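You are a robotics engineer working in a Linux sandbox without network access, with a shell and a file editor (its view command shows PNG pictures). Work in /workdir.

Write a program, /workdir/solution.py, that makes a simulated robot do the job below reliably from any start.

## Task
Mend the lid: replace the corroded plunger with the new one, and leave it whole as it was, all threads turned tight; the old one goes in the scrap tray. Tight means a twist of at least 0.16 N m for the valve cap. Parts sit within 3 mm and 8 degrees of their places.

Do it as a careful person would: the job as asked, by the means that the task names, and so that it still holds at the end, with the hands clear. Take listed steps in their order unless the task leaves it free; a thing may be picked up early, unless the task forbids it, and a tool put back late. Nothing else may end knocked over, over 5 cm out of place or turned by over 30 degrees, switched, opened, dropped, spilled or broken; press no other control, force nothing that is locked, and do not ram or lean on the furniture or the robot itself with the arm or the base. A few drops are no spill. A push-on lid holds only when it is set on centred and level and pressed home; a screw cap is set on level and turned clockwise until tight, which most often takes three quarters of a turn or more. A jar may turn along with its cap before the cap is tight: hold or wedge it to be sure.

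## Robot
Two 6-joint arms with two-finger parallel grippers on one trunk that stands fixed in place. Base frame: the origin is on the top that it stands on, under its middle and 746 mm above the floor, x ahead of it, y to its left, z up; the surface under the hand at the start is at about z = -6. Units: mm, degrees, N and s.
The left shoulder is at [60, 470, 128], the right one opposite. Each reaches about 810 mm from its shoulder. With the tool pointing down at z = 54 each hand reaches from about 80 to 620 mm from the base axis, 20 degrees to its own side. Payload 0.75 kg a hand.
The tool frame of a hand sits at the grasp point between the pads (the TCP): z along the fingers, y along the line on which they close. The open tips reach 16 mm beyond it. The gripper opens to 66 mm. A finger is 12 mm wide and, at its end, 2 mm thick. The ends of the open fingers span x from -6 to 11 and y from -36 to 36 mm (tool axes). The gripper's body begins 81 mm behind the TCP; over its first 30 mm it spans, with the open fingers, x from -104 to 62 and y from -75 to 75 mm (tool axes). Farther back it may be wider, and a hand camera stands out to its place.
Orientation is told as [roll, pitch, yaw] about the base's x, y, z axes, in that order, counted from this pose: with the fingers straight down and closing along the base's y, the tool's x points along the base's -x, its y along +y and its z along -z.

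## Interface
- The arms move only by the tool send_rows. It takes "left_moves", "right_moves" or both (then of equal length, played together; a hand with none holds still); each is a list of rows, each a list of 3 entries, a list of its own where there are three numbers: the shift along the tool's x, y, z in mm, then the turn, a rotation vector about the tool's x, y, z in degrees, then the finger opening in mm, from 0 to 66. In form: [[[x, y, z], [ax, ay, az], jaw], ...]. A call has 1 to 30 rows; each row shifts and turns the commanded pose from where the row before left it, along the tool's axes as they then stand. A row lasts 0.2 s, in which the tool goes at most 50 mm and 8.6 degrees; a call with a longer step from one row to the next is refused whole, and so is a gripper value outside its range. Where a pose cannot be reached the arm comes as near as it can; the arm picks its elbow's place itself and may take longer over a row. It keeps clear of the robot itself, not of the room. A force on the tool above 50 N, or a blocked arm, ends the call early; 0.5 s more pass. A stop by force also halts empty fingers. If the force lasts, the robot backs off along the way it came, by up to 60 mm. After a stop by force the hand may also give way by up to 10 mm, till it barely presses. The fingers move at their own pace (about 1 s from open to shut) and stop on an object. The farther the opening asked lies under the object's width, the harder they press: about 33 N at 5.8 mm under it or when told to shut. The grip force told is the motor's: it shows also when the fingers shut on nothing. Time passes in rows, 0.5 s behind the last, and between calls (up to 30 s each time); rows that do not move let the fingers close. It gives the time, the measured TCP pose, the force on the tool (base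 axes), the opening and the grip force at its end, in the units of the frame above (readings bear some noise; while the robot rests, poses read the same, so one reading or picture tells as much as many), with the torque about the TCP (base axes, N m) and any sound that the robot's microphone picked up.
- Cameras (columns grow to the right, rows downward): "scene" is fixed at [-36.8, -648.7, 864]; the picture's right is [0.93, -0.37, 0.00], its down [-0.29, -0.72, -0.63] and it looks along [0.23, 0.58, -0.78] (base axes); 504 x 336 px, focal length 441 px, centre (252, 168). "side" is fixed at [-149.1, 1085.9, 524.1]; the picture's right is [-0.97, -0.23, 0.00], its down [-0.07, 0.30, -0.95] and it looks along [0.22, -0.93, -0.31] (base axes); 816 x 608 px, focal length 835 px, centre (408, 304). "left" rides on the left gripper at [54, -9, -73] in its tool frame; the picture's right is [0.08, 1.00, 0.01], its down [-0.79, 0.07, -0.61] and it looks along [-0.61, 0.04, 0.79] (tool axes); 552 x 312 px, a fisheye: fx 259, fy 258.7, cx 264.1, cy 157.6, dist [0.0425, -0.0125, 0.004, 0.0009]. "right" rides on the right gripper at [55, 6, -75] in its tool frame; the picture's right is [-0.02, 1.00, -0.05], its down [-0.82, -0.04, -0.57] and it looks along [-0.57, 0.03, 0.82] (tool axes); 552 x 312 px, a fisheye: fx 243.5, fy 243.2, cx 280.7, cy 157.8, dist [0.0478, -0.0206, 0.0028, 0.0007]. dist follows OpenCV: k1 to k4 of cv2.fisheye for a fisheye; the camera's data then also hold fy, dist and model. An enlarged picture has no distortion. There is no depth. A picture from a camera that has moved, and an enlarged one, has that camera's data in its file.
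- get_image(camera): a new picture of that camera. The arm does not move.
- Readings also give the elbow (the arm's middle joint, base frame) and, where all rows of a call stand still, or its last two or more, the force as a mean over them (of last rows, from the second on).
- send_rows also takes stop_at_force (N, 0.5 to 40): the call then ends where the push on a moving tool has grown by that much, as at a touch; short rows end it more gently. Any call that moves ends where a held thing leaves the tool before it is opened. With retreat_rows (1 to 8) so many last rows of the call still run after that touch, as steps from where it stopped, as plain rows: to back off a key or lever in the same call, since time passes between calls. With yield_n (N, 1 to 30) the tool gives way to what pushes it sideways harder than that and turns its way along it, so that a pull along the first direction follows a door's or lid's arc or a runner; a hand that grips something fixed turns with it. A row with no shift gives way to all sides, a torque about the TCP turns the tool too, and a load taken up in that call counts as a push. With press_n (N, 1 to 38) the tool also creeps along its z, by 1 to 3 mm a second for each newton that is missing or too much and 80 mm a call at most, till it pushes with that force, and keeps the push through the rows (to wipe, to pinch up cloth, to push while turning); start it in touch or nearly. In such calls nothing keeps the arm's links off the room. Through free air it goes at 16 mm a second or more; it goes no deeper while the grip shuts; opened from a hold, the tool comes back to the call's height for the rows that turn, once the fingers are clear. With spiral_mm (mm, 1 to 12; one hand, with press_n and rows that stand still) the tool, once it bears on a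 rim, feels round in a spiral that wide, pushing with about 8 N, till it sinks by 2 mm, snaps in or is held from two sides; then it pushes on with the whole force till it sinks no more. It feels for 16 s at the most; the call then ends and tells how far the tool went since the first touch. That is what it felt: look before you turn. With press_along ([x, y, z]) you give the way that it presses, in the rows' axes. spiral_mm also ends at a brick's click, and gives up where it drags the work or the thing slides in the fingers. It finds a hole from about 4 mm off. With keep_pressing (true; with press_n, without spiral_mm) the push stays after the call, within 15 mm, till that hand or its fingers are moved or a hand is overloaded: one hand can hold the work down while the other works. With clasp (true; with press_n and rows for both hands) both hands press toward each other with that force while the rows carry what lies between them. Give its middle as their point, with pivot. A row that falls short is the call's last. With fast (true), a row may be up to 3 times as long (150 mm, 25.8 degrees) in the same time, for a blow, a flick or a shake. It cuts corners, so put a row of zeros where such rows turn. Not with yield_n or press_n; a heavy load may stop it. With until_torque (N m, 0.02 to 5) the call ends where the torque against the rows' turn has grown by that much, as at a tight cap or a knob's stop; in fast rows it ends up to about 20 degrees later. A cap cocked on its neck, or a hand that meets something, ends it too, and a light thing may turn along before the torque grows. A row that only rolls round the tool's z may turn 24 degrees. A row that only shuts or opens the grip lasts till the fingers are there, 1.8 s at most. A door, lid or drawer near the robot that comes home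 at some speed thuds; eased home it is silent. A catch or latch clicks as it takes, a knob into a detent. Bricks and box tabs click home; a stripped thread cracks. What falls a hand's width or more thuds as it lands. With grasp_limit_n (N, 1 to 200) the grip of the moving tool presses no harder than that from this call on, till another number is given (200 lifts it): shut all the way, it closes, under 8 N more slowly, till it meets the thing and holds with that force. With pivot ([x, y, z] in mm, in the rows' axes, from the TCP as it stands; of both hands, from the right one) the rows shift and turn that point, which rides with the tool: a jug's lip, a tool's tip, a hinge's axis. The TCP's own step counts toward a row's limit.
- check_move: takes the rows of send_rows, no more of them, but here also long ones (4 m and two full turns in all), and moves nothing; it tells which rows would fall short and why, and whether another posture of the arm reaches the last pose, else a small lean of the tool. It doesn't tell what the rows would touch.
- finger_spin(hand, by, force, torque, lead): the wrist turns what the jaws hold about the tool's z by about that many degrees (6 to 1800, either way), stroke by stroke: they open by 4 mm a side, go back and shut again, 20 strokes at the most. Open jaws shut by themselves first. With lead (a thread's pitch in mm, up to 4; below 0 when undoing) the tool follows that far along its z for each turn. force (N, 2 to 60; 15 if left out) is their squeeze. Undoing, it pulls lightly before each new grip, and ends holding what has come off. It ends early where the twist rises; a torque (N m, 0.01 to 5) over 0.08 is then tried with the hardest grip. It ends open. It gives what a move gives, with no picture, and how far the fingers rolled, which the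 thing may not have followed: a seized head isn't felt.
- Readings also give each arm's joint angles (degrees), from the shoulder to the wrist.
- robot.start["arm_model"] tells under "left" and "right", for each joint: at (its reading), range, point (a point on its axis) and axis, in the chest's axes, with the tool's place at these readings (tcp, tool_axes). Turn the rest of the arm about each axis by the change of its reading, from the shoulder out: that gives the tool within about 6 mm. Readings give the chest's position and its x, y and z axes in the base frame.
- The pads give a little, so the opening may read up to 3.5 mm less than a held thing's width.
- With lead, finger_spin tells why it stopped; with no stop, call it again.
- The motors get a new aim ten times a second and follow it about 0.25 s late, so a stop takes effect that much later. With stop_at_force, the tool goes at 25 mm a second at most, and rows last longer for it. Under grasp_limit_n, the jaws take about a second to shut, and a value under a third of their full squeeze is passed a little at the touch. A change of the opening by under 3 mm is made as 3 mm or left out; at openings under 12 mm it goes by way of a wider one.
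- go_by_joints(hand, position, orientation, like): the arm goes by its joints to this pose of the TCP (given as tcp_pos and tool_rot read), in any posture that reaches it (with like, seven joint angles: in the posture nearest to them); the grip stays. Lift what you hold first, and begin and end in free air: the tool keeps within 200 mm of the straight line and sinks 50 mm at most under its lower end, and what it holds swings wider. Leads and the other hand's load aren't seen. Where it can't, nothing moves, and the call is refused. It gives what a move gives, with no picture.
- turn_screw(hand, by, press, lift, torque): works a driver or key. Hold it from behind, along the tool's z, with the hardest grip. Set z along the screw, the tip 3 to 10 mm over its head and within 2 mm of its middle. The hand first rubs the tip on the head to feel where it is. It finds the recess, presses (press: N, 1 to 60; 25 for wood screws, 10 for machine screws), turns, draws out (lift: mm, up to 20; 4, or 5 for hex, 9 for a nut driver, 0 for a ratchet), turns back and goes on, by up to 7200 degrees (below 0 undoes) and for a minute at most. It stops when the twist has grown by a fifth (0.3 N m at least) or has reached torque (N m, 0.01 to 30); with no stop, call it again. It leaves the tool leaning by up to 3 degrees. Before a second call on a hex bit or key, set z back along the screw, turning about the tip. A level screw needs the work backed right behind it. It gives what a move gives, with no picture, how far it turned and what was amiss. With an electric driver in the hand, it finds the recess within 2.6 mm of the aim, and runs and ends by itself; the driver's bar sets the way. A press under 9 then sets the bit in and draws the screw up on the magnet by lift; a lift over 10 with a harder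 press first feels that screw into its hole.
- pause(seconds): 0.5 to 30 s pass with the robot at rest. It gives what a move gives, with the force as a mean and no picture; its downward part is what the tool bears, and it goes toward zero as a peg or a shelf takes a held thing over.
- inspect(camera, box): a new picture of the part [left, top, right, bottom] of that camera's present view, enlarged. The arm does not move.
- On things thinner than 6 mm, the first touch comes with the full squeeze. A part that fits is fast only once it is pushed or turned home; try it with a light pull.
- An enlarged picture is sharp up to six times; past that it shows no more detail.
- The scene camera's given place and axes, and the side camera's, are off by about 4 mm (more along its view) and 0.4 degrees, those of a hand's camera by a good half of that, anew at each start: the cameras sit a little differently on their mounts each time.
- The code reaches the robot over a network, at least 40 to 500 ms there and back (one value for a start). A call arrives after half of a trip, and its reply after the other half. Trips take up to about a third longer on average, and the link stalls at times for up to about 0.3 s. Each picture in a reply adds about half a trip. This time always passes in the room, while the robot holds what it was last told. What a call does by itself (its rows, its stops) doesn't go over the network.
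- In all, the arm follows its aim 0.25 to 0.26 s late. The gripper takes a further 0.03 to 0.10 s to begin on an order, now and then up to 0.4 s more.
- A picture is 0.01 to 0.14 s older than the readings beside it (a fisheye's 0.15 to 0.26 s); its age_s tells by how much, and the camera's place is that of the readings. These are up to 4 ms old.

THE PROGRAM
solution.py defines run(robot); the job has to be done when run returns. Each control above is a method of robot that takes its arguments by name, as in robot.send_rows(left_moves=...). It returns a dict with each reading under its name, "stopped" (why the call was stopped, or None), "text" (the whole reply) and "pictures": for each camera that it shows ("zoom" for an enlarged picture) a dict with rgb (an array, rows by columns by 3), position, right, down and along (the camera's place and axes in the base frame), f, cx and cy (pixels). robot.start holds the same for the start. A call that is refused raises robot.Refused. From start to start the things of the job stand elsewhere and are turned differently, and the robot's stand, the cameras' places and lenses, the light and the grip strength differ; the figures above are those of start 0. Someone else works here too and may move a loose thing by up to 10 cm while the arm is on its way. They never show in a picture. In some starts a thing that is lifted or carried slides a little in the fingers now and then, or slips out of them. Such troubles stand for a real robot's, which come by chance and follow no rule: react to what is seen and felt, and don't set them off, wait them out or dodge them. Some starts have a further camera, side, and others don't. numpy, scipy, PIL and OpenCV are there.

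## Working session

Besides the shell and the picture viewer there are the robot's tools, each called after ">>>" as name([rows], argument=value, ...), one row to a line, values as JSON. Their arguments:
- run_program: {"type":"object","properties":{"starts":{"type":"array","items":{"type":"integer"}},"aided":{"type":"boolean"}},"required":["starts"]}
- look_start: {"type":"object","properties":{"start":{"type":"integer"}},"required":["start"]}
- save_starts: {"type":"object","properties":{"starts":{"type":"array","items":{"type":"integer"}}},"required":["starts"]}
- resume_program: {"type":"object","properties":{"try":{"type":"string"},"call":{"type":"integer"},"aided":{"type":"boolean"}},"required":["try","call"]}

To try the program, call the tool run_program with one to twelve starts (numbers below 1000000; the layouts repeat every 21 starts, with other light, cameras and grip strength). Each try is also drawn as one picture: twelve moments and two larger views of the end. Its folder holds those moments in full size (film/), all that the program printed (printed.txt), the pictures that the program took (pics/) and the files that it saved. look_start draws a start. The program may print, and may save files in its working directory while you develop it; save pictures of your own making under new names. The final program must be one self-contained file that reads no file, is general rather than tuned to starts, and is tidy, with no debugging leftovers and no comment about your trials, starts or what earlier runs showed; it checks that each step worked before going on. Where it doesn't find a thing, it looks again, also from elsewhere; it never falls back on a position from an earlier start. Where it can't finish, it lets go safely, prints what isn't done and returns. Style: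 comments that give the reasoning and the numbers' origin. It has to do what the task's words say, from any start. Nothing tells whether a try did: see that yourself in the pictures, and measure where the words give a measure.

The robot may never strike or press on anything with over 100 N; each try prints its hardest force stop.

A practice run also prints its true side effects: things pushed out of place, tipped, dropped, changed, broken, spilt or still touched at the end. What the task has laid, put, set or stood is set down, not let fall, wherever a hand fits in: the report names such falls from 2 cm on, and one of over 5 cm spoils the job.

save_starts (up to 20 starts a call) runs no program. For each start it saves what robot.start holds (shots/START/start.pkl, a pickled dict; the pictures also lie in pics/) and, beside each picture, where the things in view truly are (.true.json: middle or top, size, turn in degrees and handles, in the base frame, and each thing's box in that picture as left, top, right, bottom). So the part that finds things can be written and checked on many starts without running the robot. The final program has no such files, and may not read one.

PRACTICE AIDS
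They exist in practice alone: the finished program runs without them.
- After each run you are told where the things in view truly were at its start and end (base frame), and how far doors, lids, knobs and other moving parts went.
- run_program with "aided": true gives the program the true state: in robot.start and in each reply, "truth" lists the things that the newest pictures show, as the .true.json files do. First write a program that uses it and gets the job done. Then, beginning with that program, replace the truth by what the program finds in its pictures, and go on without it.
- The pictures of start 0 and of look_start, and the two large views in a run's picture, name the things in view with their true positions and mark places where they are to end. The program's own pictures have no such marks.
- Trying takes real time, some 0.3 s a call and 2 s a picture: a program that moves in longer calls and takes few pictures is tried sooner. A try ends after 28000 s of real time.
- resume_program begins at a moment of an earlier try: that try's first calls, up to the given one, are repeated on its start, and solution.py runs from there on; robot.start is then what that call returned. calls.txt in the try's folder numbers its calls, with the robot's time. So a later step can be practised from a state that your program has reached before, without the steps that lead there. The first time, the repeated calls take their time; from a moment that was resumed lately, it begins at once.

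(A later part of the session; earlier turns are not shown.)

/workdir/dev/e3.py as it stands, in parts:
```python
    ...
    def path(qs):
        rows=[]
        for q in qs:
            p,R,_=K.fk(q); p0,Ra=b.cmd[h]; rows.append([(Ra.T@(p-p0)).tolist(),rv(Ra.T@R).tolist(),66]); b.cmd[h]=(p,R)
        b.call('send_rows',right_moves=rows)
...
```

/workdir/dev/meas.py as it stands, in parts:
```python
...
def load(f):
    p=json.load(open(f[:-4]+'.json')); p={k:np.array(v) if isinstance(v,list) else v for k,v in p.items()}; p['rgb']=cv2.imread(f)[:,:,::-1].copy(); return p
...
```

```bash
cd /workdir && ls dev runs && cat dev/base.py
```

```text
dev:
a.png
an1.py
an2.py
b.png
base.py
e1.py
e2.py
e3.py
e4.py
e5.py
e6.py
e7.py
fit0.py
lst.py
meas.py
mont.py

runs:
002_start0
002_start12
004_start0
005_start0
006_start8
006_start9
007_start0
008_start0
009_start0
010_start0
011_start0
import numpy as np, cv2, pickle
from scipy.spatial.transform import Rotation as Rot
R0=np.diag([-1.,1,-1])
def rpy2R(r): return Rot.from_euler('xyz',r,degrees=True).as_matrix()@R0
def R2rpy(R): return Rot.from_matrix(R@R0).as_euler('xyz',degrees=True)
def rv(R): return Rot.from_matrix(R).as_rotvec(degrees=True)
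def vr(v): return Rot.from_rotvec(v,degrees=True).as_matrix()
np.set_printoptions(precision=2,suppress=True,linewidth=200)
class Bot:
    def __init__(s,robot):
        s.r=robot; s.o=robot.start; s.log=[('start',{},robot.start)]
        s.jaw={h:66. if s.o[h+'_gripper_width']>60 else s.o[h+'_gripper_width'] for h in('left','right')}
    def call(s,n,**k):
        o=getattr(s.r,n)(**k)
        s.log.append((n,k,o))
        if 'left_tcp_pos' in o: s.o=o
        return o
    def pose(s,h): return np.array(s.o[h+'_tcp_pos']),rpy2R(s.o[h+'_tool_rot'])
    def rows(s,p0,Ra,p1,Rb,jaw,step=40,astep=8):
        w=rv(Ra.T@Rb); n=max(1,int(np.ceil(max(np.linalg.norm(p1-p0)/step,np.linalg.norm(w)/astep))))
        out=[];R=Ra
        for i in range(n):
            out.append([(R.T@(p1-p0)/n).tolist(),(w/n).tolist(),float(jaw)]); R=R@vr(w/n)
        return out
    def rel(s,h,p,R,step=40,**k):
        p0,Ra=s.pose(h); rows=s.rows(p0,Ra,np.array(p,float),R,s.jaw[h],step)
        for i in range(0,len(rows),30): o=s.call('send_rows',**{h+'_moves':rows[i:i+30]},**k)
        return o
    def show(s,h,t=''):
        o=s.o; print(t,h,o['time'],o[h+'_tcp_pos'],o[h+'_tool_rot'],'F',o[h+'_contact_force'],o[h+'_moment'],'w',o[h+'_gripper_width'],o[h+'_grasp_force'],'q',o[h+'_joint angles'],o['stopped'])
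    def save(s): pickle.dump(s.log,open('log.pkl','wb'))
def things(o): return {t['name']:t for t in o.get('truth',[])}
def project(p,X):
    d=np.atleast_2d(X)-p['position']; x,y,z=d@p['right'],d@p['down'],d@p['along']
    if p.get('model')=='fisheye':
        r=np.hypot(x,y)+1e-9; t=np.arctan2(r,z); k=p['dist']; td=t*(1+k[0]*t**2+k[1]*t**4+k[2]*t**6+k[3]*t**8)
        return np.stack([p['cx']+p['f']*td*x/r,p['cy']+p['fy']*td*y/r],-1)
    return np.stack([p['cx']+p['f']*x/z,p['cy']+p.get('fy',p['f'])*y/z],-1)
class Bot2(Bot):
    def __init__(s,r):
        super().__init__(r); s.cmd={h:s.pose(h) for h in('left','right')}; s.o=dict(s.o)
    def call(s,n,**k):
        o=getattr(s.r,n)(**k)
        s.o.update(o); s.log.append((n,k,dict(s.o),dict(s.cmd)))
        return o
    def go(s,h,p,R,step=40,**k):
        p=np.array(p,float); rows=s.rows(*s.cmd[h],p,R,s.jaw[h],step); s.cmd[h]=(p,R)
        for i in range(0,len(rows),30): o=s.call('send_rows',**{h+'_moves':rows[i:i+30]},**k)
        return o
    def zoom(s,cam,X,r):
        p=s.r.start['pictures'][cam]; u,v=project(p,X)[0]; k=p['f']/((X-p['position'])@p['along'])*r; H,W=p['rgb'].shape[:2]
        return s.call('inspect',camera=cam,box=[int(max(0,u-k)),int(max(0,v-k*H/W)),int(min(W,u+k)),int(min(H,v+k*H/W))])
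J6=[0,1,3,4,5,6]
class Kin:
    def __init__(s,start,h):
        m=start['arm_model'][h]; c=np.array(start['chest position'])
        s.q0=np.array(m['at'])[J6]; s.pt=np.array(m['point'])[J6]+c; s.ax=np.array(m['axis'])[J6]; s.tcp=np.array(m['tcp'])+c
        s.R=Rot.from_matrix(np.array(m['tool_axes']).T).as_matrix(); s.rng=np.array(m['range'])[J6]
    def fk(s,q):
        R=np.eye(3); t=np.zeros(3); A=[];P=[]
        for a,p,d in zip(s.ax,s.pt,q-s.q0):
            A.append(R@a); P.append(R@p+t); Q=vr(a/np.linalg.norm(a)*d); t=t+R@(p-Q@p); R=R@Q
        x=R@s.tcp+t; A=np.array(A); P=np.array(P)
        return x,R@s.R,np.vstack([np.radians(np.cross(A,x-P).T),A.T])
    def ik(s,p,R,q):
        q=np.array(q,float)
        for _ in range(30):
            x,Q,J=s.fk(q); e=np.r_[p-x,rv(R@Q.T)]
            if abs(e).max()<1e-3: break
            d=np.linalg.solve(J.T@J+1e-4*np.eye(6),J.T@e); q+=d*min(1,20/abs(d).max())
        return q
BAND=np.array([.35,.6,.35,.12,.15,.12])
class Bot3(Bot2):
    def __init__(s,r):
        super().__init__(r); s.K={h:Kin(r.start,h) for h in('left','right')}
    def q(s,h): return s.K[h].ik(*s.pose(h),np.array(s.o[h+'_joint angles'])[J6])
    def sync(s,h): s.cmd[h]=s.pose(h)
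    def fine(s,h,p,R,tol=.6,n=8,v=False):
        K=s.K[h]; p=np.array(p,float); qt=K.ik(p,R,s.q(h)); q0=s.q(h)
        b=getattr(s,'b'+h,np.zeros(6))
        for i in range(n):
            e=qt-q0; u=np.where(abs(e)>.04,np.sign(e),0)
            qc=qt+b+u*BAND*.9; s.go(h,*K.fk(qc)[:2]); q=s.q(h)
            lag=qc-q; mv=abs(q-q0)>.06
            b=np.where(mv,b+(1 if i==0 else .6)*(lag-np.sign(q-q0)*BAND-b),np.clip(b+u*.06,lag-BAND,lag+BAND)); q0=q
            err=s.pose(h)[0]-p
            if v: print('   ',i,err,q-qt,b)
            if np.linalg.norm(err)<tol: break
        setattr(s,'b'+h,b); print('fine',i+1,err,rv(s.pose(h)[1]@R.T))
    def tr(s,cam,*names):
        T=things(s.call('get_image',camera=cam))
        for n,t in T.items():
            if n in ('aluminium cooker lid','valve cap','corroded plunger')+names: print('     T',n,t['centre'],t['yaw'],t['tilt'],t['foot_top_z'])
        return T
```

```bash
cd /workdir && cat dev/fit0.py dev/an2.py dev/e7.py dev/e6.py
```

```text
from scipy.optimize import least_squares
def rays(p,uv):
    uv=np.atleast_2d(uv).astype(float); x=(uv[:,0]-p['cx'])/p['f']; y=(uv[:,1]-p['cy'])/p.get('fy',p['f'])
    if p.get('model')=='fisheye':
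        td=np.hypot(x,y)+1e-9; t=td.copy(); k=p['dist']
        for _ in range(8): t=td/(1+k[0]*t**2+k[1]*t**4+k[2]*t**6+k[3]*t**8)
        d=np.stack([np.sin(t)*x/td,np.sin(t)*y/td,np.cos(t)],-1)
    else: d=np.stack([x,y,np.ones_like(x)],-1); d/=np.linalg.norm(d,axis=1)[:,None]
    return d@np.array([p['right'],p['down'],p['along']])
LID=[(0,4,75,120),(0,30,10,24),(0,30,6,16),(36,57.5,12,40),(36,57.5,2,12),(-35,46,9,24)]
def ring(cs):
    P=[];T=[]
    for x,z,r,n in cs:
        a=np.arange(int(n))*2*np.pi/n; P.append(np.stack([x+r*np.cos(a),r*np.sin(a),z+0*a],1)); T.append(np.stack([-np.sin(a),np.cos(a),0*a],1))
    return np.vstack(P),np.vstack(T)
def edges(p,im,X,T,w):
    u=project(p,X); t=project(p,X+.1*T)-u; t/=np.linalg.norm(t,axis=1)[:,None]; n=t[:,::-1]*[1,-1]
    s=np.arange(-w,w+.1,.25); g=(u[:,None]+s[None,:,None]*n[:,None]).astype(np.float32)
    a=cv2.remap(im,g[...,0]+.5*n[:,:1].astype(np.float32),g[...,1]+.5*n[:,1:].astype(np.float32),cv2.INTER_CUBIC)-cv2.remap(im,g[...,0]-.5*n[:,:1].astype(np.float32),g[...,1]-.5*n[:,1:].astype(np.float32),cv2.INTER_CUBIC)
    m=np.linalg.norm(a,axis=2); k=(m*np.exp(-.3*(s/w)**2)).argmax(1); H,W=im.shape[:2]
    ok=(m[np.arange(len(k)),k]>3)&(k>0)&(k<len(s)-1)&(u[:,0]>w+2)&(u[:,1]>w+2)&(u[:,0]<W-w-2)&(u[:,1]<H-w-2)
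    return u+s[k][:,None]*n,n,ok
def fitlid(p,c,R,s,model=LID,ws=(12,8,5,3,2,2)):
    im=cv2.GaussianBlur(p['rgb'].astype(np.float32),(0,0),.8); P,T=ring(model); P=P*s
    for w in ws:
        w*=p['f']/250
        e,n,ok=edges(p,im,P@R.T+c,T@R.T,w)
        f=lambda x:np.r_[((project(p,P@(vr(x[3:])@R).T+c+x[:3])-e)*n).sum(1)[ok],x[3:]*.05*w]
        r=least_squares(f,np.zeros(6),loss='cauchy',f_scale=w/5); c=c+r.x[:3]; R=vr(r.x[3:])@R
    return c,R,(e,n,ok),np.median(abs(r.fun))
import sys; sys.path.insert(0,'dev')
from base import *; from mont import mont
exec(open('dev/fit0.py').read())
L=pickle.load(open('runs/011_start0/log.pkl','rb'))
def totool(o,p,h):
    P=np.array(o[h+'_tcp_pos']); R=rpy2R(o[h+'_tool_rot']); q=dict(p); q['position']=R.T@(p['position']-P)
    for k in('right','down','along'): q[k]=R.T@p[k]
    return q
V=[(l[2]['right_gripper_width'],totool(l[2],l[2]['pictures']['zoom'],'right')) for l in L[1:] if l[0]=='inspect'][:-1]
S=pickle.load(open('shots/0/start.pkl','rb')); c0=totool(S,S['pictures']['right'],'right')
for w,p in V: p.update({k:c0[k] for k in('position','right','down','along')})
def fing(g,w):
    c,th,ax,ay,hw,dy=g; a0=2.5+hw; a1=2.5-hw; P=[];T=[]
    for s in(-1,1):
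        for a,b,n in (((a0,th,16),(a0+30*ax,th+30*ay,-14),30),((a0,0,16),(a1,0,16),12),((a1,0,16),(a1-30*ax,30*dy,-14),30),((a0,0,16),(a0,th,16),2)):
            a,b=[np.array([v[0],s*(v[1]+w/2+c),v[2]]) for v in(a,b)]; t=(np.arange(n)+.5)/n
            P.append(a+t[:,None]*(b-a)); T.append(np.tile((b-a)/np.linalg.norm(b-a),(n,1)))
    return np.vstack(P),np.vstack(T)
w,p=V[1]
for uv in ((135,314),(145,350),(85,551),(0,382),(427,302),(422,340),(495,551),(551,347)):
    d=rays(p,uv)[0]; y=33*np.sign(uv[0]-276); print(uv,p['position']+d*(y-p['position'][1])/d[1])
def f0(x):
    P,T=fing([0,1.3,x[3],x[4],5,0.05],w); U=project(p,P+x[:3]); r=[]
    for sl,pts in ((slice(0,30),[(130,314),(0,382)]),(slice(30,42),[(135,314),(145,350)]),(slice(42,72),[(145,350),(85,551)]),(slice(74,104),[(432,302),(551,347)]),(slice(104,116),[(427,302),(422,340)]),(slice(116,146),[(422,340),(495,551)])):
        a,b=U[sl][0],U[sl][-1]; n=(b-a)[::-1]*[1,-1]/np.linalg.norm(b-a); r+=[(np.array(q)-a)@n for q in pts]
    return r
r=least_squares(f0,[0,0,0,.2,.5]); print(r.x,r.fun); t=r.x[:3]; g=np.array([0,1.3,r.x[3],r.x[4],5,0.05])
for ww in (8,4,2,2):
    E=[]
    for w,p in V:
        P,T=fing(g,w); e,n,ok=edges(p,cv2.GaussianBlur(p['rgb'].astype(np.float32),(0,0),.8),P+t,T,ww)
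        if w<15: ok[30:72]=False; ok[104:146]=False
        E.append((e,n,ok))
    f=lambda x:np.concatenate([((project(p,fing(x[3:],w)[0]+x[:3])-e)*n).sum(1)[ok] for (w,p),(e,n,ok) in zip(V,E)])
    r=least_squares(f,np.r_[t,g],loss='cauchy',f_scale=ww/5); t,g=r.x[:3],r.x[3:]; print(np.round(r.x,3).tolist(),np.median(abs(r.fun)))
ims=[]
for w,p in V:
    im=p['rgb'][:,:,::-1].copy()
    for u in project(p,fing(g,w)[0]+t): cv2.circle(im,tuple(np.round(u).astype(int)),1,(0,255,0),-1)
    ims.append(im[220:])
mont([ims[i] for i in (1,4,6,7)],2,'dev/a.png')
import glob
out=[]
for f in sorted(glob.glob('shots/*/start.pkl')):
    S=pickle.load(open(f,'rb'))
    for h in('left','right'):
        p=totool(S,S['pictures'][h],h); P,T=fing(g,S[h+'_gripper_width']); im=cv2.GaussianBlur(p['rgb'].astype(np.float32),(0,0),.8); t=np.zeros(3)
        for ww in (16,12,8,4,2,2):
            e,n,ok=edges(p,im,P+t,T,ww); r=least_squares(lambda x:((project(p,P+x)-e)*n).sum(1)[ok],t,loss='cauchy',f_scale=ww/5); t=r.x
        out.append(np.r_[t,np.median(abs(r.fun)),p['position'],p['along'],p['f']])
        if f=='shots/0/start.pkl': print(h,out[-1])
out=np.array(out); print(np.median(out,0),out.mean(0),out.std(0),out.min(0),out.max(0),sep='\n')
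def run(robot):
    b=Bot3(robot); h='right'; b.call('pause',seconds=.5)
    try:
        b.jaw[h]=0
        R=b.cmd[h][1]
        b.go(h,[230,-190,50],R); b.fine(h,[230,-190,30],R,tol=1.5); b.tr(h)
        for z in (27,24,21,18,15): b.go(h,b.cmd[h][0]-[0,0,3],b.cmd[h][1]); b.show(h)
        b.tr(h)
        b.jaw[h]=66; b.go(h,*b.cmd[h]); b.go(h,[230,-190,80],R,step=15); b.call('inspect',camera=h,box=[140,0,380,240])
        R=vr([2.1,1.5,0])@rpy2R([0,0,-60]); c=np.array([162.2,-85,48.5])
        b.go(h,c+[0,0,50],R); b.fine(h,c+[0,0,25],R,tol=1); b.call('inspect',camera=h,box=[140,0,380,240])
        for w in (50,36,20,36):
            b.jaw[h]=w; b.go(h,*b.cmd[h]); b.show(h); b.call('inspect',camera=h,box=[140,0,380,240])
        b.fine(h,c,R,tol=.8); b.call('inspect',camera=h,box=[190,60,330,200])
        b.jaw[h]=0; b.go(h,*b.cmd[h]); b.show(h); b.tr(h)
        for dz in (10,8,8,15):
            b.go(h,b.cmd[h][0]+[0,0,dz],b.cmd[h][1],step=3); b.show(h); b.tr(h)
        b.call('inspect',camera=h,box=[170,0,370,200])
        b.go(h,b.cmd[h][0]-25*b.cmd[h][1][:,0],b.cmd[h][1]); b.call('inspect',camera=h,box=[210,0,310,100])
        b.go(h,b.cmd[h][0]+25*b.cmd[h][1][:,0],b.cmd[h][1])
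    finally: b.save()
def run(robot):
    print(robot.start.keys())
    st=dict(pickle.load(open('/workdir/shots/0/start.pkl','rb'))) if False else None
    o=robot.pause(seconds=.5); o0=robot.start
    robot.start={**o0,**o}
    b=Bot2(robot); h='right'
    def tr():
        T=things(b.call('get_image',camera=h))
        for n,t in T.items():
            if n in ('aluminium cooker lid','valve cap','corroded plunger'): print('     T',n,t['centre'],t['yaw'],t['tilt'],t['foot_top_z'])
    try:
        b.jaw[h]=0
        for dz in (10,8,8,30,30):
            b.go(h,b.cmd[h][0]+[0,0,dz],b.cmd[h][1],step=3); b.show(h); tr()
        b.call('inspect',camera=h,box=[170,0,370,200])
        b.go(h,b.cmd[h][0]-30*b.cmd[h][1][:,0],b.cmd[h][1]); b.call('inspect',camera=h,box=[170,0,370,200])
        b.go(h,b.cmd[h][0]+[60,-60,0],b.cmd[h][1]); b.call('inspect',camera='side',box=[340,330,440,410]); b.call('inspect',camera='scene',box=[200,160,280,220])
    finally: b.save()
```

View /workdir/start0/pics/000_scene.png

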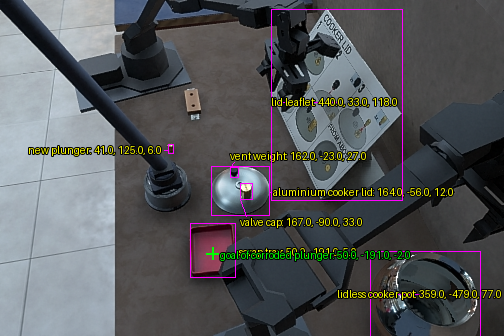

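```bash
cd /workdir && cat runs/011_start0/printed.txt | cut -c1-260; ls runs/011_start0/pics; cat runs/011_start0/calls.txt | tail -50 | cut -c1-150
```

```text
fine 7 [-1.4  0.   0. ] [-0.51 -0.49 -0.71]
     T aluminium cooker lid [164.0, -53.0, 12.0] -86.0 0 [-6.0, 31.0]
     T valve cap [235.0, -188.0, 22.0] 127.0 2 [6.0, 38.0]
     T corroded plunger [166.0, -87.0, 31.0] -86.0 0 [18.0, 43.0]
 right 124.0 [228.7, -190.0, 30.2] [-2.2, 0.9, -128.8] F [1.1, 3.7, -4.1] [0.05, 0.03, 0.07] w 24.4 33.2 q [57.7, 6.1, 0.0, 123.3, 2.7, 49.5, -175.3] None
 right 125.1 [229.5, -188.6, 30.0] [-2.2, 1.4, -128.8] F [2.1, 3.6, -1.7] [-0.04, 0.08, 0.03] w 24.4 32.7 q [57.7, 6.1, 0.0, 123.3, 2.7, 49.0, -175.3] None
 right 126.3 [230.5, -187.3, 29.9] [-2.3, 2.0, -128.8] F [0.5, 2.2, 1.1] [-0.07, 0.07, 0.06] w 24.4 33.1 q [57.7, 6.1, 0.0, 123.4, 2.7, 48.3, -175.4] None
 right 127.4 [231.0, -186.8, 28.5] [-2.3, 2.2, -128.9] F [-0.6, -0.3, 2.9] [-0.08, 0.07, 0.06] w 24.4 33.1 q [57.7, 6.2, 0.0, 123.5, 2.7, 47.8, -175.4] None
 right 128.6 [230.9, -186.7, 25.7] [-2.3, 2.2, -128.9] F [-0.3, 1.4, 3.1] [-0.08, 0.05, 0.03] w 24.4 33.0 q [57.7, 6.6, 0.0, 123.8, 2.7, 47.1, -175.4] None
     T aluminium cooker lid [164.0, -53.0, 12.0] -86.0 0 [-6.0, 31.0]
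     T valve cap [237.0, -185.0, 17.0] 127.0 1 [1.0, 33.0]
     T corroded plunger [166.0, -87.0, 31.0] -86.0 0 [18.0, 43.0]
fine 8 [ 34.7 -74.5  25. ] [ -0.5   -2.57 -56.08]
 right 146.4 [196.5, -160.3, 97.3] [2.2, 1.9, -116.0] F [0.8, 1.1, 3.4] [-0.12, 0.02, -0.06] w 50.0 0.1 q [67.6, 0.5, 0.0, 115.3, -2.6, 62.4, -175.3] None
 right 148.3 [196.5, -160.4, 97.2] [2.2, 1.9, -116.0] F [0.4, -1.2, 1.6] [0.1, -0.03, 0.0] w 35.9 0.0 q [67.6, 0.5, 0.0, 115.3, -2.6, 62.4, -175.3] None
 right 150.3 [196.5, -160.4, 97.0] [2.2, 1.8, -116.0] F [-0.7, -1.4, 2.3] [0.07, -0.04, -0.02] w 20.0 0.1 q [67.6, 0.5, 0.0, 115.3, -2.6, 62.4, -175.3] None
 right 152.3 [196.5, -160.4, 96.9] [2.2, 1.8, -116.0] F [-0.8, -1.7, 2.7] [0.03, -0.02, -0.06] w 35.9 0.0 q [67.6, 0.5, 0.0, 115.3, -2.6, 62.4, -175.3] None
fine 8 [ 17.3 -65.8  36.5] [ -0.61  -4.66 -50.43]
 right 164.3 [179.3, -151.6, 84.5] [4.3, 1.3, -110.3] F [-1.4, -4.1, 0.0] [0.06, -0.05, -0.06] w 0.0 25.8 q [72.0, 2.2, 0.0, 116.0, -5.0, 60.6, -175.3] None
     T aluminium cooker lid [164.0, -53.0, 12.0] -86.0 0 [-6.0, 31.0]
     T valve cap [237.0, -186.0, 9.0] 126.0 0 [-6.0, 25.0]
     T corroded plunger [166.0, -87.0, 31.0] -86.0 0 [18.0, 43.0]
 right 166.7 [177.0, -156.2, 88.0] [4.4, 0.4, -110.3] F [2.0, 2.6, -4.7] [0.08, -0.09, 0.0] w 0.0 25.8 q [72.2, 1.6, 0.0, 116.0, -4.9, 62.3, -175.3] None
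     T aluminium cooker lid [164.0, -53.0, 12.0] -86.0 0 [-6.0, 31.0]
     T valve cap [237.0, -186.0, 9.0] 126.0 0 [-6.0, 25.0]
     T corroded plunger [166.0, -87.0, 31.0] -86.0 0 [18.0, 43.0]
 right 168.9 [174.4, -159.1, 94.3] [4.4, 0.1, -110.1] F [1.0, -0.3, -4.1] [0.07, -0.06, 0.05] w 0.0 25.9 q [72.5, 0.6, 0.0, 115.9, -4.9, 63.6, -175.3] None
     T aluminium cooker lid [164.0, -53.0, 12.0] -86.0 0 [-6.0, 31.0]
     T valve cap [237.0, -186.0, 9.0] 126.0 0 [-6.0, 25.0]
     T corroded plunger [166.0, -87.0, 31.0] -86.0 0 [18.0, 43.0]
 right 171.1 [171.1, -160.1, 101.9] [4.4, 0.1, -109.8] F [1.6, 0.8, -5.4] [0.09, -0.11, 0.18] w 0.0 25.7 q [72.9, -0.4, 0.0, 115.5, -4.9, 65.0, -175.2] None
     T aluminium cooker lid [164.0, -53.0, 12.0] -86.0 0 [-6.0, 31.0]
     T valve cap [237.0, -186.0, 9.0] 126.0 0 [-6.0, 25.0]
     T corroded plunger [166.0, -87.0, 31.0] -86.0 0 [18.0, 43.0]
 right 173.7 [165.4, -163.6, 115.0] [4.4, 0.1, -109.8] F [1.5, 0.7, -5.6] [0.08, -0.07, 0.12] w 0.0 25.7 q [73.8, -2.3, 0.0, 115.0, -4.8, 67.4, -174.6] None
     T aluminium cooker lid [164.0, -53.0, 12.0] -86.0 0 [-6.0, 31.0]
     T valve cap [237.0, -186.0, 9.0] 126.0 0 [-6.0, 25.0]
     T corroded plunger [166.0, -87.0, 31.0] -86.0 0 [18.0, 43.0]
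102_right.json
102_right.png
108_right.json
108_right.png
112_zoom.json
112_zoom.png
124_zoom.json
124_zoom.png
126_zoom.json
126_zoom.png
128_zoom.json
128_zoom.png
130_zoom.json
130_zoom.png
133_zoom.json
133_zoom.png
143_zoom.json
143_zoom.png
145_right.json
145_right.png
147_right.json
147_right.png
149_right.json
149_right.png
152_right.json
152_right.png
154_right.json
154_right.png
155_zoom.json
155_zoom.png
157_zoom.json
157_zoom.png
80 124.0 s send_rows
81 125.1 s send_rows
82 126.3 s send_rows
83 127.4 s send_rows
84 128.6 s send_rows
85 129.0 s get_image
86 130.9 s send_rows
87 133.3 s send_rows
88 133.7 s inspect
89 135.3 s send_rows
90 136.4 s send_rows
91 137.5 s send_rows
92 138.7 s send_rows
93 139.8 s send_rows
94 140.9 s send_rows
95 142.1 s send_rows
96 143.2 s send_rows
97 144.3 s send_rows
98 144.8 s inspect
99 146.4 s send_rows
100 146.8 s inspect
101 148.3 s send_rows
102 148.8 s inspect
103 150.3 s send_rows
104 150.7 s inspect
105 152.3 s send_rows
106 152.7 s inspect
107 154.0 s send_rows
108 155.2 s send_rows
109 156.3 s send_rows
110 157.5 s send_rows
111 158.6 s send_rows
112 159.8 s send_rows
113 161.0 s send_rows
114 162.1 s send_rows
115 162.5 s inspect
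116 164.3 s send_rows
117 164.7 s get_image
118 166.7 s send_rows
119 167.1 s get_image
120 168.9 s send_rows
121 169.3 s get_image
122 171.1 s send_rows
123 171.5 s get_image
124 173.7 s send_rows
125 174.1 s get_image
126 174.7 s inspect
127 176.1 s send_rows
128 176.5 s inspect
129 177.8 s send_rows
```

View /workdir/start0/pics/000_left.png

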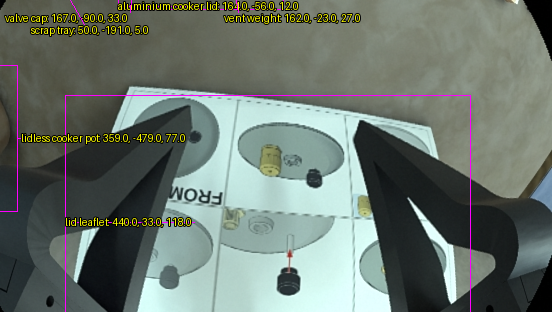

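```bash
cd /workdir && cat dev/lst.py | head -30; python3 - <<'E'
import sys; sys.path.insert(0,'dev')
import json,glob,pickle,numpy as np
for i in list(range(19)):
    T={}
    for f in glob.glob(f'shots/{i}/pics/*.true.json'):
        j=json.load(open(f))
        for t in (j if isinstance(j,list) else j.get('things',[])): T[t['name']]=t
    print(i,' | '.join(f"{n[:9]} {[int(v) for v in T[n]['centre']]}" if n in T else f'{n[:9]} -' for n in ('aluminium cooker lid','valve cap','corroded plunger','new plunger','scrap tray','lid leaflet')), T['aluminium cooker lid']['size'])
S=pickle.load(open('shots/0/start.pkl','rb')); print(S['arm_model']); print(S['text'][:3000])
E
```

```text
import pickle,json,glob,numpy as np,os
def truth(i):
    th={}
    for f in glob.glob(f'shots/{i}/pics/*.true.json'):
        for t in json.load(open(f))['things']: th[t['name']]=t
    return th
if __name__=='__main__':
  for i in sorted(map(int,os.listdir('shots')),key=lambda i:(i%21,i)):
    if not os.path.exists(f'shots/{i}/start.pkl'): continue
    s=pickle.load(open(f'shots/{i}/start.pkl','rb'))
    th=truth(i)
    g=lambda n:[int(v) for v in th[n].get('centre',th[n].get('top'))] if n in th else None
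    print(i%21,i,'side' in s['pictures'],np.round(s['pictures']['scene']['position']).astype(int).tolist(),s['pictures']['scene']['rgb'].shape[:2],s['pictures']['left']['rgb'].shape[:2],'lid',g('aluminium cooker lid'),th['aluminium cooker lid']['size'][0],'cap',g('valve cap'),'pl',g('new plunger'),th.get('new plunger',{}).get('tilt'),'tray',g('scrap'),'leaf',g('lid leaflet'),[n for n in th if n not in('aluminium cooker lid','valve cap','new plunger','scrap','scrap tray','lid leaflet','vent weight','lidless cooker pot')])
0 aluminium [164, -56, 12] | valve cap [167, -90, 33] | corroded  - | new plung [41, 125, 6] | scrap tra [50, -191, 5] | lid leafl [440, 33, 118] [141.0, 141.0, 38.0]
1 aluminium [200, 57, 10] | valve cap [182, 28, 30] | corroded  - | new plung [126, -93, 4] | scrap tra [58, -186, 3] | lid leafl [415, 24, 129] [140.0, 140.0, 37.0]
2 aluminium [190, 63, 14] | valve cap [186, 26, 37] | corroded  - | new plung [223, 215, 7] | scrap tra [67, -163, 4] | lid leafl [438, 39, 135] [154.0, 154.0, 41.0]
3 aluminium [145, -26, 12] | valve cap [155, -58, 32] | corroded  - | new plung [91, 174, 6] | scrap tra [167, -206, 5] | lid leafl [426, 29, 129] [139.0, 139.0, 37.0]
4 aluminium [165, -47, 16] | valve cap [144, -75, 37] | corroded  - | new plung [145, 274, 10] | scrap tra [97, -249, 8] | lid leafl [440, -62, 124] [144.0, 144.0, 38.0]
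5 aluminium [185, -20, 20] | valve cap [209, -51, 45] | corroded  - | new plung [37, 203, 13] | scrap tra [137, -199, 10] | lid leafl [447, -33, 126] [162.0, 162.0, 43.0]
6 aluminium [172, 63, 20] | valve cap [179, 27, 43] | corroded  - | new plung [34, 163, 13] | scrap tra [156, -190, 11] | lid leafl [420, 64, 133] [153.0, 153.0, 41.0]
7 aluminium [164, 31, 21] | valve cap [148, -4, 44] | corroded  - | new plung [228, 222, 14] | scrap tra [205, -185, 10] | lid leafl [416, 195, 132] [158.0, 158.0, 42.0]
8 aluminium [257, -102, 15] | valve cap [253, -139, 39] | corroded  - | new plung [8, -142, 9] | scrap tra [185, -261, 6] | lid leafl - [154.0, 154.0, 41.0]
9 aluminium [132, 182, 18] | valve cap [146, 146, 41] | corroded  - | new plung [14, 322, 11] | scrap tra - | lid leafl [387, 245, 137] [161.0, 161.0, 43.0]
10 aluminium [199, -66, 19] | valve cap [176, -92, 40] | corroded  - | new plung [256, 59, 12] | scrap tra [133, -298, 11] | lid leafl [455, -88, 122] [144.0, 144.0, 38.0]
11 aluminium [213, 19, 13] | valve cap [187, -6, 35] | corroded  - | new plung [115, 149, 6] | scrap tra [148, -198, 4] | lid leafl [502, 103, 127] [151.0, 151.0, 40.0]
12 aluminium [125, -152, 16] | valve cap [128, -188, 37] | corroded  - | new plung [108, 214, 12] | scrap tra [179, -324, 7] | lid leafl [483, -40, 134] [147.0, 147.0, 39.0]
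13 aluminium [179, 93, 11] | valve cap [208, 71, 33] | corroded  - | new plung [85, 287, 5] | scrap tra [166, -203, 1] | lid leafl [457, 42, 119] [151.0, 151.0, 40.0]
14 aluminium [164, 88, 16] | valve cap [126, 81, 40] | corroded  - | new plung [86, 285, 9] | scrap tra - | lid leafl [436, 54, 135] [162.0, 162.0, 43.0]
15 aluminium [214, -45, 18] | valve cap [212, -83, 42] | corroded  - | new plung [101, 172, 11] | scrap tra [106, -254, 7] | lid leafl [418, -84, 122] [160.0, 160.0, 43.0]
16 aluminium [199, 105, 13] | valve cap [180, 73, 37] | corroded  - | new plung [266, 307, 7] | scrap tra [67, -126, 3] | lid leafl [433, 138, 126] [154.0, 154.0, 41.0]
17 aluminium [209, 17, 10] | valve cap [236, -5, 31] | corroded  - | new plung [30, 105, 4] | scrap tra [169, -190, 3] | lid leafl [435, 173, 124] [146.0, 146.0, 39.0]
18 aluminium [145, 98, 12] | valve cap [136, 65, 33] | corroded  - | new plung [18, 136, 5] | scrap tra [91, -180, 3] | lid leafl [366, 78, 121] [145.0, 145.0, 39.0]
{'left': {'at': [64.02, 38.77, 0.01, 36.31, 0.07, 106.41, 63.55], 'range': [[-175.0, 175.0], [-104.0, 70.0], [0.0, 0.0], [2.0, 178.0], [-175.0, 175.0], [-105.0, 126.0], [-175.0, 175.0]], 'point': [[60.0, 470.0, -48.0], [60.0, 470.0, 0.0], [60.0, 470.0, 0.0], [162.6, 259.4, 196.7], [247.3, 85.7, 248.2], [289.6, -1.2, 273.9], [288.3, 1.2, 169.2]], 'axis': [[0.0, 0.0, -1.0], [0.8989, 0.4381, 0.0], [0.0, 0.0, 0.0], [0.8989, 0.4381, 0.0], [-0.4233, 0.8686, -0.2576], [0.8991, 0.4378, -0.0012], [0.0124, -0.0228, 0.9997]], 'slides': [False, False, False, False, False, False, False], 'tcp': [287.2, 3.4, 74.2], 'tool_axes': [[-0.9999, 0.0075, 0.0118], [0.0078, 0.9997, 0.0227], [-0.0116, 0.0228, -0.9997]]}, 'right': {'at': [5.85, -8.64, 0.0, 79.38, -0.04, 110.32, 5.73], 'range': [[-175.0, 175.0], [-104.0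, 70.0], [0.0, 0.0], [2.0, 178.0], [-175.0, 175.0], [-105.0, 126.0], [-175.0, 175.0]], 'point': [[60.0, -470.0, -48.0], [60.0, -470.0, 0.0], [60.0, -470.0, 0.0], [73.7, -468.6, 305.6], [261.5, -449.3, 371.6], [355.5, -439.7, 404.6], [353.5, -440.0, 299.8]], 'axis': [[0.0, 0.0, 1.0], [-0.102, 0.9948, 0.0], [0.0, 0.0, 0.0], [-0.102, 0.9948, 0.0], [0.9391, 0.0963, 0.33], [-0.1018, 0.9948, -0.0006], [-0.0183, -0.0025, -0.9998]], 'slides': [False, False, False, False, False, False, False], 'tcp': [351.9, -440.2, 204.9], 'tool_axes': [[-0.9998, -0.0011, 0.0175], [-0.0011, 1.0, -0.0024], [-0.0175, -0.0025, -0.9998]]}}
time: 0.0
left_tcp_pos: [287.4, 3.4, 202.3]
left_tool_rot: [1.3, 0.7, -0.4]
left_contact_force: [-0.4, -0.2, 0.8]
left_moment: [-0.04, -0.02, 0.0]
left_gripper_width: 65.9
left_grasp_force: 0.1
left_joint angles: [64.0, 38.8, 0.0, 36.3, 0.1, 106.4, 63.6]
left_elbow: [163.0, 259.0, 324.9]
right_tcp_pos: [352.0, -440.2, 332.9]
right_tool_rot: [-0.1, 1.0, 0.1]
right_contact_force: [-0.1, -0.7, 0.2]
right_moment: [0.0, 0.04, -0.06]
right_gripper_width: 65.9
right_grasp_force: 0.1
right_joint angles: [5.9, -8.6, 0.0, 79.4, 0.0, 110.3, 5.7]
right_elbow: [74.0, -469.0, 434.1]
chest position: [-0.1, -0.2, 128.0]
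chest axes: [[1.0, 0.0002, 0.0], [-0.0002, 1.0, 0.0], [0.0, 0.0, 1.0]]
```

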